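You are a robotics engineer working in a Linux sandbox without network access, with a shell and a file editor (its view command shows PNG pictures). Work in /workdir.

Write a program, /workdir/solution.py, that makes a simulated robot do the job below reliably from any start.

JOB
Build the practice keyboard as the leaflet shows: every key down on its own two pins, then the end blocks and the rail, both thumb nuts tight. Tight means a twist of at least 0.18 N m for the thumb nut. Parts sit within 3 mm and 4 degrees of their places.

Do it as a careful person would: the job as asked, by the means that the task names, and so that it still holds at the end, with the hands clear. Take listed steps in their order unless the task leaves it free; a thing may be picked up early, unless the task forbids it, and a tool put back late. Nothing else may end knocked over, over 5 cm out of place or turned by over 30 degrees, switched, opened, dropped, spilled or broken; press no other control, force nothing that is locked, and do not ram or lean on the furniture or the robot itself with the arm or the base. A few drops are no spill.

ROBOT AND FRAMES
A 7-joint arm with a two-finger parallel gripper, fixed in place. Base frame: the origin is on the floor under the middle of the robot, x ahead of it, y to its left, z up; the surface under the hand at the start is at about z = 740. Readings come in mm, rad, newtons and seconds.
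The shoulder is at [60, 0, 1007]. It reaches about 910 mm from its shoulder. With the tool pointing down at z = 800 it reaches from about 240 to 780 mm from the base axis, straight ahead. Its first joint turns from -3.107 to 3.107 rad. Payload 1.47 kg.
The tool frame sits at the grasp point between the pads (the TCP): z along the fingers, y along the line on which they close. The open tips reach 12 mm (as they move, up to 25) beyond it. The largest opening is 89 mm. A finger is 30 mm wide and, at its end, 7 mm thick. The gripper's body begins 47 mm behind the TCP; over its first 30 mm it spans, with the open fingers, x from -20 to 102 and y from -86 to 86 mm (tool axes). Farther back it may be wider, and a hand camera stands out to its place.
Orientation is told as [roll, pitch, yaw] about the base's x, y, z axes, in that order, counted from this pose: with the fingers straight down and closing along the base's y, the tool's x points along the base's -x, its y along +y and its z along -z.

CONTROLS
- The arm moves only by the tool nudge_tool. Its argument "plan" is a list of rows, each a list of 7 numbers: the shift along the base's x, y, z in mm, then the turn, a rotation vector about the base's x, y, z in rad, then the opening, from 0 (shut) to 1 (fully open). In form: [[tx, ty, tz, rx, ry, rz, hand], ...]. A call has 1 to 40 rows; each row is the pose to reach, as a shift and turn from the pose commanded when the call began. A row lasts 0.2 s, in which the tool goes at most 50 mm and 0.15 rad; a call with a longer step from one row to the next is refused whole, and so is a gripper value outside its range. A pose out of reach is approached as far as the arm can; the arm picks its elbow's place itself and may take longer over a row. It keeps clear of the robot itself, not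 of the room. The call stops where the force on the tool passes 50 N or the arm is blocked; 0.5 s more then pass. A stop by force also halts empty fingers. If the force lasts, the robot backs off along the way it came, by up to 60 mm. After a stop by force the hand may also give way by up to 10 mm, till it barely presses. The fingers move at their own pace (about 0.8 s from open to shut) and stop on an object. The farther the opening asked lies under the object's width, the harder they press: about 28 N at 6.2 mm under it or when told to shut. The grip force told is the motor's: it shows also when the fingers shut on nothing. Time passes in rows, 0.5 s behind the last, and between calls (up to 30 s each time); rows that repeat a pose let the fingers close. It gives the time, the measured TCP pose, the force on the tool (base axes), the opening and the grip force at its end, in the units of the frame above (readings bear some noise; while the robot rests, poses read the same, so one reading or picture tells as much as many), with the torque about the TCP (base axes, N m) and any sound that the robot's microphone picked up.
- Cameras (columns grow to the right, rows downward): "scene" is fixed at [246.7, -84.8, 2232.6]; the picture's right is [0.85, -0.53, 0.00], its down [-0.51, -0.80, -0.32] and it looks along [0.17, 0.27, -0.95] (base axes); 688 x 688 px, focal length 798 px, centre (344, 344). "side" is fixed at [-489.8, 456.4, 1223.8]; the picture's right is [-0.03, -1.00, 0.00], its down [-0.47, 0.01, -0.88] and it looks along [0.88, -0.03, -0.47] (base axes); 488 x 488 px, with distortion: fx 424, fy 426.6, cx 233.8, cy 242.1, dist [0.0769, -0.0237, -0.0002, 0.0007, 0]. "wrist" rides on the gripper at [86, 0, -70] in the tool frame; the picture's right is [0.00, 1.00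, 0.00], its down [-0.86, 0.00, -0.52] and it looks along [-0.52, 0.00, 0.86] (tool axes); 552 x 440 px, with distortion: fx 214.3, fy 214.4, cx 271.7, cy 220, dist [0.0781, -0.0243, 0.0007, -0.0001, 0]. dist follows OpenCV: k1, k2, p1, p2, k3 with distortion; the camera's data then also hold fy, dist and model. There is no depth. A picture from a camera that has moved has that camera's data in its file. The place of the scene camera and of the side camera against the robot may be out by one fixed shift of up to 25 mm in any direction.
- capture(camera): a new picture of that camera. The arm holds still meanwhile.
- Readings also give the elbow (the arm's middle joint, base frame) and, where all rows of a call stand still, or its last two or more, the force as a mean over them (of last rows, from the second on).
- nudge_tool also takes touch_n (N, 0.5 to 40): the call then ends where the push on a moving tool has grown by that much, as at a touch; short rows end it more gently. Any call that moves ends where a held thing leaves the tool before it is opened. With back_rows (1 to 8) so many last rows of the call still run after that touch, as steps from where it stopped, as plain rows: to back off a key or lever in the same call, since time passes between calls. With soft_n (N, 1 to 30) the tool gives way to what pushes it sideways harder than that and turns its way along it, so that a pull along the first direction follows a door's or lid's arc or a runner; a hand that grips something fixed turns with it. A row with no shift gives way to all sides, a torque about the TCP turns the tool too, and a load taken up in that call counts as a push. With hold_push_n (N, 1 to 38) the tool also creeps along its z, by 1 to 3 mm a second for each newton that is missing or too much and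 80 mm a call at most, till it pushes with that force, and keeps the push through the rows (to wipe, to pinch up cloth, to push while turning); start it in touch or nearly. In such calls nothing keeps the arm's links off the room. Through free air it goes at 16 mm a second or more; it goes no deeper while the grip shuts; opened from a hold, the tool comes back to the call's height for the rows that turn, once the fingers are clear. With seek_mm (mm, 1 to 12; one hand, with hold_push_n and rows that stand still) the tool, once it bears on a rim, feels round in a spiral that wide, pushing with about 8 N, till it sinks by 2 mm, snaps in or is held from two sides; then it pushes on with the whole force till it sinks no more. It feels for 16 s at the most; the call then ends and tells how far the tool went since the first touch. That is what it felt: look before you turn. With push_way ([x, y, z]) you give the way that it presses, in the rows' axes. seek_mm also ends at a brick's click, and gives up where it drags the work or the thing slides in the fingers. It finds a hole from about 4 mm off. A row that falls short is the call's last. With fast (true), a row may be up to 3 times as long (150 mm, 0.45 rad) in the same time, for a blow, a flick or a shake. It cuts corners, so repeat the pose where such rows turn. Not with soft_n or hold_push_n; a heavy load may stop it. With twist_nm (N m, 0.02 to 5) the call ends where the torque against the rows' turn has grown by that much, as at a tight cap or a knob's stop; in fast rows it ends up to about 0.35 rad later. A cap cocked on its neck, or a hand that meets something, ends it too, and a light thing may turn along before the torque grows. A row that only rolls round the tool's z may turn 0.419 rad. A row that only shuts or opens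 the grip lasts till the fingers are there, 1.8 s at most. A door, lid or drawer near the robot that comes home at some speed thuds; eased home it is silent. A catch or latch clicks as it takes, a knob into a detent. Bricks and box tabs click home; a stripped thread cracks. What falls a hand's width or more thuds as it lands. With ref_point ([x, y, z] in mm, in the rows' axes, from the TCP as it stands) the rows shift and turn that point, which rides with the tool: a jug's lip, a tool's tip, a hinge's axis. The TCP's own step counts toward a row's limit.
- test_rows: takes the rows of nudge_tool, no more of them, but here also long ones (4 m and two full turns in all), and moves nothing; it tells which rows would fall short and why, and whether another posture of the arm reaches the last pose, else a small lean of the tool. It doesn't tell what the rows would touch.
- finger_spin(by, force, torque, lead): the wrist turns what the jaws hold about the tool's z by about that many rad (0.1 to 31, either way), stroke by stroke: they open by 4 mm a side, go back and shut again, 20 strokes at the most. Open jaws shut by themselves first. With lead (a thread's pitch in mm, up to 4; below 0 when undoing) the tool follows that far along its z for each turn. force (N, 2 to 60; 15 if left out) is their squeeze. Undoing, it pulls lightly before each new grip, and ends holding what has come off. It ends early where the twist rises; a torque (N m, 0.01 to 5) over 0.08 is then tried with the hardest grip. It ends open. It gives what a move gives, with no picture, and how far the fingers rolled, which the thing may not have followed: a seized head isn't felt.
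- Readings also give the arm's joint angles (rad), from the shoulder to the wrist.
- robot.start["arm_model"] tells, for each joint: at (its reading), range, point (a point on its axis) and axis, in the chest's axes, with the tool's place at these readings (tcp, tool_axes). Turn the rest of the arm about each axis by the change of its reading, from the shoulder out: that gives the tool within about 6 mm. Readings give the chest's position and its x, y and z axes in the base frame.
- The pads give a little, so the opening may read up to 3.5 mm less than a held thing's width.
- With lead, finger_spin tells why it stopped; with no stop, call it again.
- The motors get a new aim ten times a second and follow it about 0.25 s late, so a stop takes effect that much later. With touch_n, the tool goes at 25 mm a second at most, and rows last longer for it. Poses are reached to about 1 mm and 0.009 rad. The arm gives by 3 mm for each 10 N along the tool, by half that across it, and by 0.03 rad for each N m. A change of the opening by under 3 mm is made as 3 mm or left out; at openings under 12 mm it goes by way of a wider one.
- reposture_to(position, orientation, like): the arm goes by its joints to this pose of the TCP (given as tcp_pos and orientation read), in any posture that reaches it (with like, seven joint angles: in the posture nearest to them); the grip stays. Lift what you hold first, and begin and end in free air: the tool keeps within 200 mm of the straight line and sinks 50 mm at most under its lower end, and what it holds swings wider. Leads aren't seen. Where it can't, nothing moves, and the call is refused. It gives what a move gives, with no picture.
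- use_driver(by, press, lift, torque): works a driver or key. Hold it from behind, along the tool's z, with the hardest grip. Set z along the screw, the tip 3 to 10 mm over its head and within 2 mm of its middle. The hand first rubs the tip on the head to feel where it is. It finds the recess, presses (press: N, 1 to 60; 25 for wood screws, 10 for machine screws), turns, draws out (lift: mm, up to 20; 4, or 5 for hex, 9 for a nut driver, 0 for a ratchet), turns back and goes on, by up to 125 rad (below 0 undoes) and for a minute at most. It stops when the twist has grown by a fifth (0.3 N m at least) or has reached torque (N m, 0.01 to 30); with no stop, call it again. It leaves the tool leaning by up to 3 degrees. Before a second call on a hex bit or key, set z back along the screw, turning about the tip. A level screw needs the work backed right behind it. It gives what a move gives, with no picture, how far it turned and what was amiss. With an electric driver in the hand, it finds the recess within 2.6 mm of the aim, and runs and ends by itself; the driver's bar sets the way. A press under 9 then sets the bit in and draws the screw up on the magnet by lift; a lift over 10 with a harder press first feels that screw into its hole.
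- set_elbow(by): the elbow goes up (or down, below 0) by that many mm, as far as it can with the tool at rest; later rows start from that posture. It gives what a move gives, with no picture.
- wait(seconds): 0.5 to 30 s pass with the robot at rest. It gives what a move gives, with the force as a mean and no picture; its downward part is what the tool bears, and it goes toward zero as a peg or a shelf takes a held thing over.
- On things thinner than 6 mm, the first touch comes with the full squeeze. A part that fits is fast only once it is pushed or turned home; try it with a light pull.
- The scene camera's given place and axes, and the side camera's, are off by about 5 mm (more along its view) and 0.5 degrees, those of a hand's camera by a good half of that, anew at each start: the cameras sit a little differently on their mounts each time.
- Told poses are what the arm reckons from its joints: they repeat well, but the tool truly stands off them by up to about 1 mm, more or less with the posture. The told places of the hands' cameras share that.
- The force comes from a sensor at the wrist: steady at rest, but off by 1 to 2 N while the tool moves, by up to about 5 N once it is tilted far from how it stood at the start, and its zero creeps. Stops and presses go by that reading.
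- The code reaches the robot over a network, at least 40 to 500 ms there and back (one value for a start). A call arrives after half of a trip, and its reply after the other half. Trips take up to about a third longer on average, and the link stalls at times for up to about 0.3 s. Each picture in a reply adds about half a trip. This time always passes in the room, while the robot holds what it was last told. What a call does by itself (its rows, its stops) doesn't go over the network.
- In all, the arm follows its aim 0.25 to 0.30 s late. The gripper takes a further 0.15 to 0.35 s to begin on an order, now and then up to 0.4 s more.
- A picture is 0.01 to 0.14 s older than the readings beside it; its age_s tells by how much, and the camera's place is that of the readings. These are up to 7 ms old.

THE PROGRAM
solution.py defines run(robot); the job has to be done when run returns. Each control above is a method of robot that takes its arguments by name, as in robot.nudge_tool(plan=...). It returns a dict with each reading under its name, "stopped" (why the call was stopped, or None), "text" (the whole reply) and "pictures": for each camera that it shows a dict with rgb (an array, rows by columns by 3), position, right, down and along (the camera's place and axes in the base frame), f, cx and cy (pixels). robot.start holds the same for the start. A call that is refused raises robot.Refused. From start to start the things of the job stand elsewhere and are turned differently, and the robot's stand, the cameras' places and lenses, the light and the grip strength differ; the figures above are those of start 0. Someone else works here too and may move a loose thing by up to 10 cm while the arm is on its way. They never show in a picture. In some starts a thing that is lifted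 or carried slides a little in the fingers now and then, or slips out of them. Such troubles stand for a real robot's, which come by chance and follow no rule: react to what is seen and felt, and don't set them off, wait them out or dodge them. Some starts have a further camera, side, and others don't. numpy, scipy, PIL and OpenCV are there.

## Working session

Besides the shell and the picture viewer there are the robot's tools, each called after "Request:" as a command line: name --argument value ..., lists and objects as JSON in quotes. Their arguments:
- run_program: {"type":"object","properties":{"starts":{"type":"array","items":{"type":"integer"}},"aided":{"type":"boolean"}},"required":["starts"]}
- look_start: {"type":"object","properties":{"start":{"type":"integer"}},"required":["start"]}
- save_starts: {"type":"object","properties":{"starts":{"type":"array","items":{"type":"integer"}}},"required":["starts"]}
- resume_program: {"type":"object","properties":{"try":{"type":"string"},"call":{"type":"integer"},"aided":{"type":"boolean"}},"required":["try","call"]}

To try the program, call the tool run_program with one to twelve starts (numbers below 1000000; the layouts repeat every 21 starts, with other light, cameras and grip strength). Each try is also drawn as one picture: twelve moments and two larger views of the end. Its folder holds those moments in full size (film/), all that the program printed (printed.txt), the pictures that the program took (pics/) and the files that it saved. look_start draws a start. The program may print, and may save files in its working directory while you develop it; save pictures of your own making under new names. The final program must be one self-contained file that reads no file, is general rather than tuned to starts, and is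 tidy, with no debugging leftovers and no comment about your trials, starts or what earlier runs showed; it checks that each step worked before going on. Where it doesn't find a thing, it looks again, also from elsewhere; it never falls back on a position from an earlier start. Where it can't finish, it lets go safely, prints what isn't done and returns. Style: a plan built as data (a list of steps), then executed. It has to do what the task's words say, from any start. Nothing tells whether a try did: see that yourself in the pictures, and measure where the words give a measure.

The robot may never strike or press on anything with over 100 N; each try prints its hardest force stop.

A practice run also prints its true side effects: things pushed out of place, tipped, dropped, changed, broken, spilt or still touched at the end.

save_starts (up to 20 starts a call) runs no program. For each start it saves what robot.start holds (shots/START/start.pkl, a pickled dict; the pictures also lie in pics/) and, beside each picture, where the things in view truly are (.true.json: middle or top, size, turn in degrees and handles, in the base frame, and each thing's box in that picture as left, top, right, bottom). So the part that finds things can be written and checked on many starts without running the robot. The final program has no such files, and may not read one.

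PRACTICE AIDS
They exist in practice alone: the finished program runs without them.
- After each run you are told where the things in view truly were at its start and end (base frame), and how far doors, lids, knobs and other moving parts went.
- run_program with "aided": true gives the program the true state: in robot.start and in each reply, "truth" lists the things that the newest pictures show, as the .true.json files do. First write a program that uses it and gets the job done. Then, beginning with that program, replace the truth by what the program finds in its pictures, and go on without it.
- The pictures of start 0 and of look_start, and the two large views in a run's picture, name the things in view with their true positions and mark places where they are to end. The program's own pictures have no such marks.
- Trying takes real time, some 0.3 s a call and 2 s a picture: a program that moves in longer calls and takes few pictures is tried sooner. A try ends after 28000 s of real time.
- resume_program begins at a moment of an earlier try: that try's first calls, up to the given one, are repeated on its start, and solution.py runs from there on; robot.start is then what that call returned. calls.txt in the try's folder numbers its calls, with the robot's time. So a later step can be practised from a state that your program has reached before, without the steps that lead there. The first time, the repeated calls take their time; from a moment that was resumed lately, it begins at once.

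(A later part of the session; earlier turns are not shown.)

Request:
run_program --starts '[16]'

```text
start 16: the program crashed; ended at 165 s after 105 calls; force stops 0; side effects: kb g1 is still touched; picture: runs/005_start16/film.png
truly, at the start (base frame, mm): key bed middle [496.0, 19.0, 776.0], turned -92.0 degrees; red dot piano key middle [409.0, 281.0, 750.0], turned 177.0 degrees; orange dot piano key middle [240.0, -169.0, 750.0], turned 6.0 degrees; yellow dot piano key middle [361.0, -290.0, 750.0], turned -12.0 degrees; green dot piano key middle [596.0, 269.0, 750.0], turned -176.0 degrees; blue dot piano key middle [284.0, 306.0, 750.0], turned -12.0 degrees; purple dot piano key middle [487.0, -282.0, 750.0], turned -6.0 degrees; pink dot piano key middle [470.0, 265.0, 750.0], turned -174.0 degrees; wide red dot piano key middle [437.0, -479.0, 750.0], turned 117.0 degrees; black piano key middle [354.0, 229.0, 755.0], turned 178.0 degrees; black piano key middle [534.0, 263.0, 755.0], turned -167.0 degrees; black piano key middle [298.0, -296.0, 755.0], turned -5.0 degrees; black piano key middle [567.0, -244.0, 755.0], turned -26.0 degrees; black piano key middle [423.0, -231.0, 755.0], turned -2.0 degrees; end block middle [538.0, 455.0, 755.0], turned 121.0 degrees; end block middle [609.0, -421.0, 755.0], turned -28.0 degrees
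truly, at the end (base frame, mm): key bed middle [497.0, 19.0, 776.0], turned -93.0 degrees; red dot piano key middle [501.0, 101.0, 772.0], turned -93.0 degrees; orange dot piano key middle [499.0, 78.0, 772.0], turned -93.0 degrees; yellow dot piano key middle [499.0, 54.0, 772.0], turned -92.0 degrees; green dot piano key middle [497.0, 30.0, 772.0], turned -92.0 degrees; blue dot piano key middle [270.0, 390.0, 750.0], turned -14.0 degrees; purple dot piano key middle [487.0, -282.0, 750.0], turned -6.0 degrees; pink dot piano key middle [470.0, 265.0, 750.0], turned -174.0 degrees; wide red dot piano key middle [437.0, -479.0, 750.0], turned 117.0 degrees; black piano key middle [354.0, 229.0, 755.0], turned 178.0 degrees; black piano key middle [534.0, 263.0, 755.0], turned -167.0 degrees; black piano key middle [298.0, -296.0, 755.0], turned -5.0 degrees; black piano key middle [567.0, -244.0, 755.0], turned -26.0 degrees; black piano key middle [423.0, -231.0, 755.0], turned -2.0 degrees; end block middle [538.0, 455.0, 755.0], turned 121.0 degrees; end block middle [609.0, -421.0, 755.0], turned -28.0 degrees
139.8 jaws None ['mean force: [0.22, -0.29, -0.1]'] [601.7 269.5 777.8] [0.4, -0.3, -0.1] 12.4
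      fit 27 measure_held F [0.1, -0.31, 1.48, -0.43, 0.02, 0.3] 0.99
      fit 28 measure_held F [-0.09, 0.15, -0.52, 0.99, -0.01, -0.16] 0.96
      fit 28 measure_bed key bed [0.13, -0.12, 0.14, 0.04, -0.02, 0.07] 0.89
      ! 151.1 line stopped in row 6: the force on the tool changed by as much as was asked; the commanded pose now lies on the row's line, as far along as the tool got ["stopped in row 6: the force on the tool changed by as much as was asked; the commanded pose now lies on the row's line, as far along as the tool got"] [498.6  35.8 822.8] [-0.5, -0.2, 0.0] 12.0
key F reached 45.9 of 30.7 [-0.5, -0.2, 0.0] [0.05, -0.02, 0.02] stopped in row 6: the force on the tool changed by as much as was asked; the commanded pose now lies on the row's line, as far along as the tool got
      ! 152.7 jaws None ['mean force: [-0.01, -0.34, -0.09]'] [498.5  35.7 822.8] [0.0, -0.3, -0.2] 17.2
      fit 29 fit F [0.54, 0.4, 1.59, 1.22, 0.03, -0.08] 1.0
   seated [0.5 0.4 1.6] [ 0.7   0.01 -0.05] 1.0
      ! 159.2 travel None ['mean force: [-0.27, -0.04, 0.05]'] [279.6 306.5 873.9] [0.4, -0.2, 0.1] 88.8
      fit 30 measure_loose G [-1.19, -0.31, 0.56, 0.18, 0.0, 1.78] 1.0
      ! 161.7 travel None ['mean force: [0.15, -0.2, -0.01]'] [282.1 305.6 873.9] [0.1, -0.2, 0.1] 24.4
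      ! 165.1 line stopped in row 5: the force on the tool changed by as much as was asked; the commanded pose now lies on the row's line, as far along as the tool got ["stopped in row 5: the force on the tool changed by as much as was asked; the commanded pose now lies on the row's line, as far along as the tool got"] [283.2 306.  777.3] [0.1, -0.4, 0.7] 24.4
      TROUBLE ('the fingers met something on their way down',) 165.1
Traceback (most recent call last):
  File "solution.py", line 1085, in run
    builder.pick(step.shape)
    ~~~~~~~~~~~~^^^^^^^^^^^^
  File "solution.py", line 998, in pick
    self.take(shape, way, way @ grip_on(shape), shape.width)
    ~~~~~~~~~^^^^^^^^^^^^^^^^^^^^^^^^^^^^^^^^^^^^^^^^^^^^^^^
  File "solution.py", line 984, in take
    raise Trouble("the fingers met something on their way down")
<run_path>.Trouble: the fingers met something on their way down
```

```bash
cd /workdir; wc -l src/*.py dev/*.py; cat src/1_geo.py
```

```text
  209 src/1_geo.py
  285 src/2_vision.py
  184 src/3_arm.py
  408 src/4_build.py
    5 dev/build.py
   39 dev/colors.py
   36 dev/debug.py
   46 dev/fit_bed.py
   46 dev/fit_parts.py
   21 dev/fit_pins.py
   11 dev/mont.py
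   15 dev/rect.py
   17 dev/show.py
   33 dev/t_detect.py
    9 dev/truth.py
   60 dev/x_arm.py
   41 dev/x_vis.py
 1465 total
"""Builds the practice keyboard: white keys, black keys, end blocks, rail, thumb nuts.

The scene camera tells roughly where the parts lie. The wrist camera, calibrated on the
key bed, measures each part before the grip, in the grip, over its pins and in its seat.
Lengths are in mm, angles in rad, poses are 4 x 4 matrices.
"""
from dataclasses import dataclass, field
from itertools import product

import cv2
import numpy as np
from numpy.linalg import inv, norm
from scipy.optimize import least_squares
from scipy.spatial.transform import Rotation


class Trouble(Exception):
    """A step did not work out."""


# ---------------------------------------------------------------------------- poses

def pose(shift=(0, 0, 0), turn=(0, 0, 0)):
    """The pose with this place and this rotation vector."""
    T = np.eye(4)
    T[:3, :3] = cv2.Rodrigues(np.array(turn, float))[0]
    T[:3, 3] = shift
    return T


def flat(x, y, z, yaw=0.0):
    return pose((x, y, z), (0, 0, yaw))


def nudged(v):
    """A small pose from three shifts in mm and three turns in hundredths of a rad."""
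    return pose(v[:3], np.asarray(v[3:6]) / 100)


def raised(T, dz):
    return pose((0, 0, dz)) @ T


def apply(T, points):
    return np.asarray(points, float) @ T[:3, :3].T + T[:3, 3]


def turn_of(R):
    return Rotation.from_matrix(R[:3, :3]).as_rotvec()


def yaw_of(T):
    return np.arctan2(T[1, 0] - T[0, 1], T[0, 0] + T[1, 1])


def wrap(angle):
    return (angle + np.pi) % (2 * np.pi) - np.pi


def apart(A, B):
    return norm(A[:2, 3] - B[:2, 3])


def between(A, B, share):
    T = pose(turn=share * turn_of(B @ inv(A))) @ A
    T[:3, 3] = A[:3, 3] + share * (B[:3, 3] - A[:3, 3])
    return T


def lattice(*axes):
    return np.array(list(product(*axes)), float)


def box_points(box, step):
    """Points throughout a box (x0, x1, y0, y1, z0, z1), its corners included."""
    return lattice(*(np.linspace(a, b, int((b - a) / step) + 2) for a, b in np.reshape(box, (3, 2))))


# ---------------------------------------------------------------------------- the kit
# A part's frame lies on its underside, with y along it towards the keyboard's rear.

@dataclass(eq=False)
class Shape:
    name: str
    boxes: list                 # its solid, as boxes (x0, x1, y0, y1, z0, z1)
    faces: list                 # (colour, corners counter-clockwise from above)
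    probes: list                # (colour, points): what tells it from other things
    anchor: tuple               # (colour, y): a spot on its axis that a search starts from
    least_match: float          # below this match of its probes it is something else
    height: float               # of its main top face
    width: float = 0.0          # between the jaws
    grip_y: float = 0.0         # where along it the jaws take it
    grip_z: float = 0.0         # how high over its underside the finger tips end
    dot: tuple = None           # (x, hue in degrees) of a white key's dot
    rim: np.ndarray = field(init=False)
    rim_along: np.ndarray = field(init=False)
    rim_colour: np.ndarray = field(init=False)

    def __post_init__(self):
        rim, along, colours = [], [], []
        for colour, corners in self.faces:
            corners = np.array(corners, float)
            for a, b in zip(corners, np.roll(corners, -1, 0)):
                length = norm(b - a)
                count = int(np.clip(length / 2, 1, 45))
                margin = min(1.5 / length, 0.5)
                for share in np.linspace(margin, 1 - margin, count):
                    rim.append(a + share * (b - a))
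                    along.append((b - a) / length)
                    colours.append(colour)
        self.rim, self.rim_along, self.rim_colour = np.array(rim), np.array(along), np.array(colours)

    @property
    def half_length(self):
        return max(box[3] for box in self.boxes)

    def body(self, step=20):
        return np.vstack([box_points(box, step) for box in self.boxes])


def oblong(x0, x1, y0, y1, z):
    return [(x0, y0, z), (x1, y0, z), (x1, y1, z), (x0, y1, z)]


def disc(x, y, z, radius, count=12):
    angles = np.arange(count) * 2 * np.pi / count
    radius = radius / np.cos(np.pi / count)
    return [(x + radius * np.cos(a), y + radius * np.sin(a), z) for a in angles]


def key_probes(half, beside, rear, front, colour, top):
    """Probes for a key's red felt, bare end and playing face; beside is sure to be off the key."""
    across = (3.2 - half, half - 3.2)
    return [("red", lattice(across, (rear - 45, rear - 36, rear - 28), [20])),
            ("wood", lattice(across, (rear - 19, rear - 5), [20])),
            (colour, lattice((-2.5, 2.5), np.linspace(front, rear - 56, 8), [top])),
            ("not red", lattice((-beside, beside), (rear - 42, rear - 30), [20]))]


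def white_key(name, half, head, hue, grip_z):
    """half: half the tail's width; head: the middle of the head, from the tail's axis."""
    left, right, top = head - 11.25, head + 11.25, 20.0
    outline = [(left, -95), (right, -95), (right, -44.7), (half, -44.7), (half, 46.3),
               (-half, 46.3), (-half, -44.7), (left, -44.7)]
    outline = [(x, y, top) for i, (x, y) in enumerate(outline)
               if norm(np.subtract((x, y), outline[i - 1])) > 0.1]
    return Shape(
        name, [(-half, half, -44.7, 95, 0, top), (left, right, -95, -44.7, 0, top)],
        [("ivory", outline), ("red", oblong(-half, half, 46.3, 71.4, top)),
         ("wood", oblong(-half, half, 71.4, 95, top)), ("hole", disc(0, 83.1, top, 2.05))],
        key_probes(half, half + 4, 95, -58, "ivory", top)
        + [("ivory", lattice((left + 3, right - 3), (-91, -58, -49), [top]))],
        ("red", 59), 0.75, top, 2 * half, 0.0, grip_z, (head, hue))


def bar_probes(half, length, top):
    along = np.linspace(8 - length, length - 8, 12)
    return [("mahogany", lattice((4 - half, 0, half - 4), along, [top])),
            ("mahogany", lattice((4 - half, half - 4), (6 - length, length - 5), [top])),
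            ("not mahogany", lattice((-half - 5, half + 5), along, [top])),
            ("green", lattice((-half - 14, half + 14), along, [top])),
            ("green", lattice((-6, 6), (-length - 14, length + 14), [top]))]


WHITE_KEYS = {key.name: key for key in (
    white_key("C", 6.4, 4.85, 0, 9), white_key("D", 6.3, 0.0, -47, 9), white_key("E", 6.4, -4.85, -83, 9),
    white_key("F", 6.05, 5.2, -135, 13), white_key("G", 6.05, 1.7, 106, 9), white_key("A", 6.05, -1.7, 62, 9),
    white_key("B", 6.05, -5.2, 30, 9), white_key("high C", 11.25, 0.0, 0, 13))}
WHITE_KEY = Shape("white key", WHITE_KEYS["D"].boxes, [], key_probes(6.3, 16, 95, -58, "ivory", 20),
                  ("red", 59), 0.75, 20)
BLACK_KEY = Shape(
    "black key", [(-6.05, 6.05, -68.5, 68.5, 0, 20), (-5, 5, -66, 19, 20, 31.2)],
    [("red", oblong(-6.05, 6.05, 20, 44.8, 20)), ("wood", oblong(-6.05, 6.05, 44.8, 68.5, 20)),
     ("hole", disc(0, 56.4, 20, 2.05)), ("black", oblong(-4.65, 4.65, -64, 18.4, 31.2))],
    key_probes(6.05, 10, 68.5, -58, "black", 28), ("red", 32), 0.75, 20, 12.1, 0.0, 16)
END_BLOCK = Shape(
    "end block", [(-14.8, 14.8, -80, 95, 0, 31), (-14.8, 14.8, -95, -80, 0, 22.5)],
    [("mahogany", [(-14.8, -95, 22.5), (14.8, -95, 22.5), (14.8, -80, 31), (14.8, 95, 31),
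                   (-14.8, 95, 31), (-14.8, -80, 31)]), ("hole", disc(0, 58.1, 31, 3.6))],
    bar_probes(14.8, 95, 28), ("mahogany", 0), 0.86, 31, 29.6, 0.0, 22)
RAIL = Shape(
    "rail", [(-11, 11, -125, 125, 0, 12)],
    [("mahogany", oblong(-11, 11, -125, 125, 12)),
     ("hole", disc(0, 110.3, 12, 3.6)), ("hole", disc(0, -110.3, 12, 3.6))],
    bar_probes(11, 125, 12), ("mahogany", 0), 0.86, 12, 22, 20.0, 3)
THUMB_NUT = Shape(
    "thumb nut", [(-8.5, 8.5, -8.5, 8.5, 0, 14.4)],
    [("brass", disc(0, 0, 14.4, 12.2, 36)), ("hole", disc(0, 0, 14.4, 3.1))],
    [("brass", np.array(disc(0, 0, 14.4, 8))), ("not brass", np.array(disc(0, 0, 14.4, 16))),
     ("green", np.array(disc(0, 0, 14.4, 22)))], ("brass", 0), 0.86, 14.4, 24.4, 0.0, 4)

BOARD_TOP, FELT_TOP, STUD_TOP = 14.6, 22.0, 72.0
REAR_PIN_Y, REAR_PIN_TOP = 83.2, 48.0
STUD_X, STUD_Y = 110.3, 58.2
KEY_BED = Shape(
    "key bed", [(-129.8, 129.8, -102.75, 102.75, 0, BOARD_TOP),
                (-93.9, 93.9, -82.7, -10.3, BOARD_TOP, FELT_TOP), (-93.9, 93.9, 70.6, 94.9, BOARD_TOP, FELT_TOP)],
    [("wood", oblong(-129.8, 129.8, -102.75, 102.75, BOARD_TOP)),
     ("green", oblong(-93.9, 93.9, -82.7, -10.3, FELT_TOP)), ("green", oblong(-93.9, 93.9, 70.6, 94.9, FELT_TOP))],
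    [("wood", lattice(np.linspace(-120, 120, 7), (2, 30, 58), [18])),
     ("wood", lattice((-122, -102, 102, 122), np.linspace(-94, 94, 5), [18])),
     ("green", lattice(np.linspace(-85, 85, 5), (-76, -46, -17, 82), [18])),
     ("green", np.vstack([lattice((-140, 140), np.linspace(-90, 90, 5), [18]),
                          lattice(np.linspace(-110, 110, 5), (-113, 113), [18])]))],
    ("wood", 30), 0.82, 18)

# The leaflet stands on the table and leans back; its frame lies in the middle of its lower edge.
LEAFLET_HALF, LEAFLET_RUN, LEAFLET_RISE = 212.0, 152.0, 260.0
```

```bash
cd /workdir; cat src/2_vision.py
```

```text
# ---------------------------------------------------------------------------- pictures

# Means and spreads of log(red / green), log(blue / green), log(green), less those of the table.
COLOURS = {
    "green": [((0.0, 0.0, -0.05), (0.06, 0.06, 0.35)), ((0.02, -0.04, -0.9), (0.08, 0.1, 0.5)),
              ((-0.17, -0.11, -0.3), (0.1, 0.08, 0.4))],
    "ivory": [((0.22, 0.13, 0.58), (0.05, 0.06, 0.25))],
    "wood": [((0.37, -0.16, 0.25), (0.07, 0.09, 0.25)), ((0.28, -0.02, 0.6), (0.06, 0.06, 0.15))],
    "flank": [((0.36, -0.36, -0.7), (0.09, 0.14, 0.35))],
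    "red": [((1.08, 0.22, -0.85), (0.17, 0.1, 0.3)), ((0.72, 0.22, -0.25), (0.12, 0.07, 0.2))],
    "black": [((0.21, 0.14, -1.1), (0.06, 0.1, 0.55))],
    "mahogany": [((0.58, 0.06, -0.9), (0.15, 0.1, 0.4)), ((0.38, 0.15, -0.15), (0.07, 0.06, 0.25))],
    "brass": [((0.52, -1.0, -0.1), (0.14, 0.32, 0.35)), ((0.25, -0.4, 0.7), (0.12, 0.25, 0.15))],
}


def log_colours(rgb):
    logs = np.log(cv2.GaussianBlur(rgb.astype(np.float32), (0, 0), 0.6) + 6)
    return np.dstack([logs[..., 0] - logs[..., 1], logs[..., 2] - logs[..., 1], logs[..., 1]])


def table_colour(rgb):
    """The green of the table in this picture, against which all other colours are told."""
    colours = log_colours(rgb).reshape(-1, 3)
    lit = colours[colours[:, 2] > 3.7]
    limit = min(np.percentile(lit[:, 0], 8) + 0.07, -0.02)
    return np.median(lit[lit[:, 0] < limit], axis=0)


def told_pose(picture):
    axes = np.column_stack([picture["right"], picture["down"], picture["along"]])
    return pose(picture["position"], turn_of(axes))


def sample(image, uv):
    """The image at the pixel places uv; 0 outside of it."""
    flat_uv = uv.reshape(-1, 2).astype(np.float32)
    count = len(flat_uv)
    flat_uv = np.vstack([flat_uv, np.zeros((1024 - count % 1024, 2), np.float32)]).reshape(-1, 1024, 2)
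    values = cv2.remap(image, flat_uv, None, cv2.INTER_LINEAR)
    return values.reshape(-1, *image.shape[2:])[:count].reshape(uv.shape[:-1] + image.shape[2:])


def hidden(points, eye, boxes):
    """Which of the points are hidden from the eye by the boxes (all in one frame)."""
    rays = eye - points
    rays = np.where(np.abs(rays) < 1e-9, 1e-9, rays)
    covered = np.zeros(len(points), bool)
    for box in boxes:
        low, high = np.reshape(box, (3, 2)).T
        a, b = (low + 0.05 - points) / rays, (high - 0.05 - points) / rays
        enter, leave = np.minimum(a, b).max(1), np.maximum(a, b).min(1)
        covered |= (leave > np.maximum(enter, 0)) & (enter < 1)
    return covered


class View:
    """A picture with the pose of its camera and the solids that are known to be in its way."""

    def __init__(self, picture, camera, green, tool=None):
        self.image = picture["rgb"].astype(np.float32)
        self.camera, self.tool = camera, tool
        self.focal = np.array([picture["f"], picture.get("fy", picture["f"])])
        self.centre = np.array([picture["cx"], picture["cy"]]) - 0.45
        self.lens = np.array(picture.get("dist", np.zeros(5)), float)
        self.solids = []                                    # (pose, boxes)
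        self.colours = log_colours(picture["rgb"]) - green.astype(np.float32)
        likely = {name: sum(np.exp(-0.5 * (((self.colours - np.float32(mean)) / np.float32(spread)) ** 2).sum(2))
                            for mean, spread in modes) for name, modes in COLOURS.items()}
        total = sum(likely.values()) + 1e-4
        self.chance = {name: value / total for name, value in likely.items()}
        brightness = self.colours[..., 2]
        around = cv2.dilate(brightness, np.ones((9, 9), np.uint8))
        self.chance["hole"] = np.clip((around - brightness) / 0.5, 0, 1) * (brightness < -0.4)

    def pixels(self, seen):
        """The pixel places of points that are given in the camera's frame."""
        depth = np.maximum(seen[..., 2], 1e-3)
        x, y = seen[..., 0] / depth, seen[..., 1] / depth
        r2 = np.minimum(x * x + y * y, 3.2)
        k1, k2, p1, p2, k3 = self.lens
        gain = 1 + r2 * (k1 + r2 * (k2 + r2 * k3))
        bent = np.stack([x * gain + 2 * p1 * x * y + p2 * (r2 + 2 * x * x),
                         y * gain + p1 * (r2 + 2 * y * y) + 2 * p2 * x * y], -1)
        return np.clip(bent * self.focal + self.centre, -1e4, 1e4)

    def project(self, points):
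        return self.pixels(apply(inv(self.camera), points))

    def shows(self, points):
        uv = self.project(points)
        free = (uv > 3).all(1) & (uv < np.array(self.image.shape[1::-1]) - 4).all(1)
        for T, boxes in self.solids:
            back = inv(T)
            free &= ~hidden(apply(back, points), apply(back, self.camera[:3, 3]), boxes)
        return free

    def chance_at(self, colour, points):
        if colour.startswith("not "):
            return 1 - self.chance_at(colour[4:], points)
        return sample(self.chance[colour], self.project(points))


def match(view, probes, places, level):
    """How well the probes fit at each of the places (x, y, yaw): from 0 to 1."""
    cos, sin = np.cos(places[:, 2:3]), np.sin(places[:, 2:3])
    score = np.ones(len(places))
    for colour, points in probes:
        x, y, z = points.T
        world = np.stack([places[:, :1] + cos * x - sin * y, places[:, 1:2] + sin * x + cos * y,
                          np.broadcast_to(level + z, (len(places), len(z)))], -1)
        score *= 0.02 + view.chance_at(colour, world.astype(np.float32)).mean(1)
    return score ** (1 / len(probes))


def polish(view, probes, place, level, steps=((3, 0.04), (2, 0.025), (1.5, 0.015), (1, 0.01), (0.7, 0.005))):
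    """Climbs to the best match near a place, by steps of (shift, turn)."""
    for shift, turn in steps:
        places = place + lattice(*[np.arange(-2, 3)] * 3) * (shift, shift, turn)
        scores = match(view, probes, places, level)
        weights = np.exp((scores - scores.max()) / 0.004)
        place = weights @ places / weights.sum()
    return scores.max(), place


def search(view, shape, level, spots):
    """The poses at which the shape lies on the table, with its anchor among the spots; best first."""
    colour, anchor_y = shape.anchor
    spots = spots[view.chance_at(colour, np.c_[spots, np.full(len(spots), level + shape.height)]) > 0.45]
    spots = spots[::len(spots) // 2500 + 1]
    yaws = np.zeros(1) if shape is THUMB_NUT else np.arange(0, 2 * np.pi if anchor_y else np.pi, np.radians(5))
    if shape is THUMB_NUT:
        spots = (spots[:, None] + lattice((-4, 4), (-4, 4))).reshape(-1, 2)
    if not len(spots):
        return []
    places = np.vstack([np.c_[spots + anchor_y * np.array([np.sin(yaw), -np.cos(yaw)]), np.full(len(spots), yaw)]
                        for yaw in yaws])
    rough = [(name, points[::len(points) // 6 + 1]) for name, points in shape.probes]
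    scores = np.concatenate([match(view, rough, chunk, level) for chunk in np.array_split(places, len(yaws))])
    anchors = np.tile(spots, (len(yaws), 1))
    found = []
    for _ in range(30):
        best = scores.argmax()
        if scores[best] < 0.6 * shape.least_match:
            break
        scores[norm(anchors - anchors[best], axis=1) < max(16, shape.width)] = 0
        score, (x, y, yaw) = polish(view, shape.probes, places[best], level)
        if score > shape.least_match:
            found.append((score, flat(x, y, level, yaw)))
    kept = []
    for score, T in sorted(found, key=lambda hit: -hit[0]):
        offsets = [np.abs(apply(inv(other), T[:3, 3])) for _, other in kept]
        if all(x > 15 or y > shape.half_length + 8 for x, y, _ in offsets):
            kept.append((score, T))
    return kept


def name_white_key(view, T):
    """Which white key lies at T, by the hue of its dot and by its outline, and its pose."""
    grid = lattice(np.arange(-17, 17.1, 2), (-90, -87, -58, -52, -30, -5, 20), [20])
    guesses = []
    for key in WHITE_KEYS.values():
        _, (x, y, yaw) = polish(view, key.probes, np.r_[T[:2, 3], yaw_of(T)], T[2, 3], ((2, 0.02), (1, 0.01)))
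        place = flat(x, y, T[2, 3], yaw)
        head, hue = key.dot
        dot = np.array(disc(head, -73.3, 20, 6) + disc(head, -73.3, 20, 4))
        red, blue, _ = sample(view.colours, view.project(apply(place, dot))).mean(0) - COLOURS["ivory"][0][0]
        inside = hidden(grid - (0, 0, 1), np.array([0, 0, 1e5]), key.boxes)
        misfit = np.abs(view.chance_at("ivory", apply(place, grid)) - inside).mean()
        guesses.append((abs(wrap(np.arctan2(blue, red) - np.radians(hue))) + 4 * misfit, key, place))
    return min(guesses, key=lambda guess: guess[0])[1:]


def find_parts(view, shapes, level, spots):
    """The parts of these shapes that lie on the table among the spots, as (shape, pose)."""
    parts = []
    if any(shape.dot for shape in shapes):
        parts += [name_white_key(view, T) for _, T in search(view, WHITE_KEY, level, spots)]
    for shape in shapes:
        if not shape.dot:
            parts += [(shape, T) for _, T in search(view, shape, level, spots)]
    return parts


def table_spots(view, level, step=4):
    """A grid of the places within the arm's reach that the view shows on the table."""
    green = cv2.morphologyEx((view.chance["green"] > 0.8).astype(np.uint8), cv2.MORPH_OPEN, np.ones((7, 7)))
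    count, labels, stats, _ = cv2.connectedComponentsWithStats(green)
    spots = lattice(np.arange(-400, 1100, step), np.arange(-1000, 1000, step))
    if count < 2:
        return spots[:0]
    areas = stats[1:, cv2.CC_STAT_AREA]
    patches = np.isin(labels, 1 + np.flatnonzero(areas > 0.15 * areas.max()))
    hull = cv2.convexHull(np.argwhere(patches)[:, ::-1].astype(np.int32))
    table = cv2.fillConvexPoly(np.zeros(green.shape, np.float32), hull, 1)
    spots = spots[norm(spots, axis=1) < 1080]
    return spots[sample(table, view.project(np.c_[spots, np.full(len(spots), level)])) > 0.5]


def find_leaflet(view, level, spots):
    """The leaflet's pose and how well it matches."""
    def on_sheet(across, up):
        return np.array([(x, s * LEAFLET_RUN, s * LEAFLET_RISE) for x in across for s in up])

    across = np.linspace(-200, 200, 7)
    probes = [("ivory", on_sheet(across, (0.04, 0.3, 0.6, 0.96))),
              ("ivory", on_sheet((-202, 202), np.linspace(0.05, 0.95, 6))),
              ("green", lattice(across, [-10], [0])),
              ("not ivory", np.vstack([on_sheet((-224, 224), (0.1, 0.4, 0.7)), on_sheet(across, [1.06])]))]
    places = np.array([(x, y, np.arctan2(y, x) - np.pi / 2 + turn)
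                       for x, y in spots for turn in np.arange(-1.3, 1.31, 0.1)])
    scores = match(view, probes, places, level)
    steps = [(10, 0.05), (6, 0.03), (4, 0.02), (2, 0.01)]
    score, (x, y, yaw) = max((polish(view, probes, places[i], level, steps) for i in np.argsort(-scores)[:6]),
                             key=lambda hit: hit[0])
    return score, flat(x, y, level, yaw)


def trace(view, shape, T, reach):
    """Finds the shape's edges within reach pixels of where the pose T puts them.

    Gives the rim points found, their pixel places and normals, and how many were looked for.
    """
    visible = view.shows(apply(T, shape.rim))
    visible &= ~hidden(shape.rim, apply(inv(T), view.camera[:3, 3]), shape.boxes)
    points, colours = shape.rim[visible], shape.rim_colour[visible]
    if not len(points):
        return points, np.zeros((0, 2)), np.zeros((0, 2)), 0
    uv = view.project(apply(T, points))
    along = view.project(apply(T, points + shape.rim_along[visible])) - uv
    along /= norm(along, axis=1, keepdims=True) + 1e-9
    outward = along[:, ::-1] * (-1, 1)
    offsets = np.arange(-reach - 2.5, reach + 2.51, 0.25)
    line = uv[:, None] + offsets[:, None] * outward[:, None]
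    profile = sum(sample(view.image, line + k * along[:, None]) for k in (-0.8, 0, 0.8)) / 3
    slope = norm(profile[:, 4:] - profile[:, :-4], axis=2)
    offsets, line = offsets[2:-2], line[:, 2:-2]
    fitting = np.zeros_like(slope)
    for colour in set(colours):
        rows = colours == colour
        inner = sample(view.chance[colour], line[rows] - 1.8 * outward[rows, None])
        outer = sample(view.chance[colour], line[rows] + 1.8 * outward[rows, None])
        fitting[rows] = (0.1 + inner) * (1.4 - outer)
    peak = (slope >= np.roll(slope, 1, 1)) & (slope >= np.roll(slope, -1, 1)) & (np.abs(offsets) <= reach)
    merit = peak * np.sqrt(slope) * fitting * np.exp(-0.5 * (offsets / reach) ** 2)
    rows, best = np.arange(len(points)), merit.argmax(1)
    top = slope[rows, best]
    weight = np.maximum(slope - 0.5 * top[:, None], 0) * (np.abs(offsets - offsets[best, None]) <= 1.5)
    shift = weight @ offsets / (weight.sum(1) + 1e-9)
    good = (top > 4) & (merit[rows, best] > 0)
    return points[good], (uv + shift[:, None] * outward)[good], outward[good], len(points)


def adjust(views, shape, arrange, spread, reaches):
    """Fits numbers x, expected within spread of 0, to the shape's edges in the views.

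    arrange(x) puts the views' cameras in place and gives the shape's pose. The answer is that
    pose, x, and the share of the visible edges that were found where the fit puts them.
    """
    spread = np.array(spread, float)
    scaled = np.zeros(len(spread))

    def misses(scaled):
        T = arrange(scaled * spread)
        return np.concatenate([((view.project(apply(T, points)) - uv) * outward).sum(1)
                               for view, (points, uv, outward, _) in zip(views, edges)])

    def costs(scaled):
        miss = misses(scaled) / max(0.35, reach / 5)
        return np.r_[0.6 * np.sign(miss) * np.sqrt(np.log1p(miss ** 2)), scaled]

    for reach in reaches:
        edges = [trace(view, shape, arrange(scaled * spread), reach) for view in views]
        scaled = least_squares(costs, scaled, max_nfev=10).x
    looked_for = sum(count for *_, count in edges)
    share = (np.abs(misses(scaled)) < 0.8).sum() / max(looked_for, 25)
    return arrange(scaled * spread), scaled * spread, share


def refine(view, shape, T, spread, reaches=(6, 4, 2.5, 1.5, 1.5)):
    """The shape's pose near T from its edges, and the share of them that fit."""
    T, _, share = adjust([view], shape, lambda x: T @ nudged(x), spread, reaches)
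    return T, share
```

```bash
cd /workdir; cat src/3_arm.py
```

```text
# ---------------------------------------------------------------------------- the arm

DOWN = np.diag([-1.0, 1.0, -1.0, 1.0])                      # the tool at orientation [0, 0, 0]
FULL_OPENING = 89.0
ROW_SHIFT, ROW_TURN, MOST_ROWS = 45.0, 0.135, 40
CAMERA_MOUNT = pose((86.25, 0, -70), turn_of(np.array([[0, -0.8559, -0.5172], [1, 0, 0], [0, -0.5172, 0.8559]])))


def tip_depth(opening):
    """How far the finger tips reach beyond the TCP; the fingers swing on 55 mm links."""
    return np.sqrt(55.0 ** 2 - (opening / 2 - 9) ** 2) - 30


def hand_boxes(opening):
    """The hand, without its camera, as boxes in the tool frame."""
    inner, tip = opening / 2, tip_depth(opening)
    fingers = [(-16, 16, inner - 0.5, inner + 9, -60, tip + 1), (-21, 21, inner, inner + 16, -60, tip - 18),
               (-24, 24, inner + 2, inner + 44, -80, tip - 40)]
    mirrored = [(x0, x1, -y1, -y0, z0, z1) for x0, x1, y0, y1, z0, z1 in fingers]
    return fingers + mirrored + [(-40, 42, -66, 66, -150, -46)]


def hand_points(opening):
    boxes = hand_boxes(opening) + [(40, 110, -30, 30, -130, -47), (-50, 50, -50, 50, -260, -150)]
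    return np.vstack([box_points(box, 45) for box in boxes])


def finger_tips(opening):
    return lattice((-15, 15), (-opening / 2 - 7, opening / 2 + 7), [tip_depth(opening)])


class Kinematics:
    """The arm's geometry, to tell beforehand which poses it reaches and how."""

    def __init__(self, start):
        model = start["arm_model"]
        chest = pose(start["chest position"], turn_of(np.array(start["chest axes"]).T))
        self.zero, self.limits = np.array(model["at"]), np.array(model["range"])
        self.points = apply(chest, model["point"])
        self.axes = np.array(model["axis"]) @ chest[:3, :3].T
        self.axes /= norm(self.axes, axis=1, keepdims=True)
        self.tool = chest @ pose(model["tcp"], turn_of(np.array(model["tool_axes"]).T))
        self.shoulder, elbow, wrist = self.points[[1, 3, 5]]
        self.stretch = norm(elbow - self.shoulder) + norm(wrist - elbow)
        x, y, self.wrist_z = apply(inv(self.tool), wrist)
        self.wrist_offset = np.hypot(x, y)

    def forward(self, joints):
        """The tool's pose, and each joint's point and axis."""
        T, points, axes = np.eye(4), [], []
        for point, axis, angle in zip(self.points, self.axes, joints - self.zero):
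            points.append(T[:3, :3] @ point + T[:3, 3])
            axes.append(T[:3, :3] @ axis)
            turn = pose(turn=axis * angle)
            turn[:3, 3] = point - turn[:3, :3] @ point
            T = T @ turn
        return T @ self.tool, np.array(points), np.array(axes)

    def spare_reach(self, T):
        x, y, z = apply(inv(T), self.shoulder)
        return self.stretch - np.hypot(np.hypot(x, y) - self.wrist_offset, z - self.wrist_z)

    def polar(self, T):
        """Bearing and radius from the shoulder, height, wrist twist and lean (two numbers)."""
        x, y = T[:2, 3] - self.shoulder[:2]
        bearing = np.arctan2(y, x)
        R = pose(turn=(0, 0, -bearing)) @ T @ DOWN
        axis = np.cross((0, 0, 1), R[:3, 2])
        lean = axis / (norm(axis) + 1e-12) * np.arctan2(norm(axis), R[2, 2])
        twist = wrap(np.pi - yaw_of(pose(turn=-lean) @ R))
        return np.array([bearing, np.hypot(x, y), T[2, 3], twist, lean[0], lean[1]])

    def from_polar(self, bearing, radius, height, twist=0.0, lean_x=0.0, lean_y=0.0):
        return (flat(*self.shoulder[:2], 0, bearing) @ pose((radius, 0, height), (lean_x, lean_y, 0))
                @ pose(turn=(0, 0, np.pi - twist)) @ DOWN)

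    def solve(self, T):
        """Joint angles that reach T with the elbow well up, or None."""
        if self.spare_reach(T) < 7:
            return None
        bearing, _, _, twist, _, _ = self.polar(T)
        low, high = self.limits[:, 0] + 0.07, self.limits[:, 1] - 0.07
        for last in (twist, twist - np.sign(twist) * 2 * np.pi)[:1 + (abs(twist) > 2.4)]:
            joints = np.clip([bearing, 0.4, 0, 1.5, 0, 1.1, last], low, high)
            for _ in range(50):
                tool, points, axes = self.forward(joints)
                error = np.r_[(T - tool)[:3, 3] / 300, turn_of(T @ inv(tool))]
                if np.abs(error).max() < 1e-3:
                    break
                free = np.array([1, 1, 0.15, 1, 1, 1, 1]) * np.where((joints <= low) | (joints >= high), 0.02, 1)
                rates = np.vstack([np.cross(axes, tool[:3, 3] - points).T / 300, axes.T]) * free
                step = free * (rates.T @ np.linalg.solve(rates @ rates.T + 1e-5 * np.eye(6), error))
                joints = np.clip(joints + step * min(1, 0.4 / np.abs(step).max()), low, high)
            else:
                continue
            if abs(joints[2]) < 0.9:
                return joints
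        return None


class Arm:
    """Moves the tool. All rows are reckoned from where the tool was last measured."""

    def __init__(self, robot):
        self.robot = robot
        self.kinematics = Kinematics(robot.start)
        self.hand = 1.0
        self.note(robot.start)

    def note(self, reply):
        self.reply = reply
        self.tool = pose(reply["tcp_pos"], Rotation.from_euler("xyz", reply["orientation"]).as_rotvec()) @ DOWN
        self.joints = np.array(reply["joint angles"])
        self.opening = reply["gripper_width"]

    def follow(self, poses, **options):
        """Runs through the poses, a row each; tells whether nothing stopped it."""
        for first in range(0, len(poses), MOST_ROWS):
            base = self.tool if first == 0 else poses[first - 1]
            plan = [[*map(float, (T - base)[:3, 3]), *map(float, turn_of(T @ inv(base))), self.hand]
                    for T in poses[first:first + MOST_ROWS]]
            self.note(self.robot.nudge_tool(plan=plan, **options))
            if self.reply["stopped"] or "out of reach" in self.reply["text"]:
                return False
        return True

    @staticmethod
    def rows(start, end, step=ROW_SHIFT):
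        count = int(max(norm((end - start)[:3, 3]) / step, norm(turn_of(end @ inv(start))) / ROW_TURN)) + 1
        return [between(start, end, (i + 1) / count) for i in range(count)]

    def line(self, target, step=ROW_SHIFT, **options):
        return self.follow(self.rows(self.tool, target, step), **options)

    def move(self, *targets, step=ROW_SHIFT):
        """Goes straight from target to target through free air."""
        poses = [self.tool]
        for target in targets:
            poses += self.rows(poses[-1], target, step)
        if not self.follow(poses[1:] + poses[-1:]):
            raise Trouble(f"a move was stopped: {self.reply['stopped'] or 'out of reach'}")

    def rise_to(self, height, step=ROW_SHIFT):
        if self.tool[2, 3] < height - 1:
            self.move(raised(self.tool, height - self.tool[2, 3]), step=step)

    def aim_jaws(self, opening):
        """Sets the opening that the next rows ask for."""
        self.hand = float(np.clip(opening / FULL_OPENING, 0, 1))

    def jaws(self, opening):
        self.aim_jaws(opening)
        self.follow([self.tool] * 3)

    def path(self, target, height, inward):
        """Up to the height, round the shoulder with the wrist inside its range, and down."""
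        start, end = self.kinematics.polar(self.tool), self.kinematics.polar(target)
        start[3] = self.joints[6] + wrap(start[3] - self.joints[6])
        joints = self.kinematics.solve(target)
        if joints is None:
            raise Trouble("a pose is out of reach")
        end[3] = joints[6] + wrap(end[3] - joints[6])
        start[2] = end[2] = max(height, min(start[2], end[2]))
        stations = [start, end]
        if inward:
            radius = max(min(start[1], end[1]) - inward, 300)
            stations[1:1] = [np.r_[s[0], radius, s[2:]] for s in (start, end)]
        poses = self.rows(self.tool, self.kinematics.from_polar(*start))
        for a, b in zip(stations, stations[1:]):
            swing, out, _, twist, *lean = b - a
            turn = abs(swing - twist) + norm(lean) + abs(swing) * max(norm(a[4:]), norm(b[4:]))
            count = int(max(np.hypot(swing * max(a[1], b[1]), out) / ROW_SHIFT, turn / ROW_TURN)) + 1
            poses += [self.kinematics.from_polar(*(a + (b - a) * (i + 1) / count)) for i in range(count)]
        return poses + self.rows(poses[-1], target, 25) + [target]

    def lift_elbow(self):
        """Brings the elbow back up where the arm has swung it aside."""
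        joints = self.kinematics.solve(self.tool)
        if joints is not None:
            sag = self.kinematics.forward(joints)[1][3, 2] - self.reply["elbow"][2]
            if sag > 25:
                self.note(self.robot.set_elbow(by=float(sag)))
```

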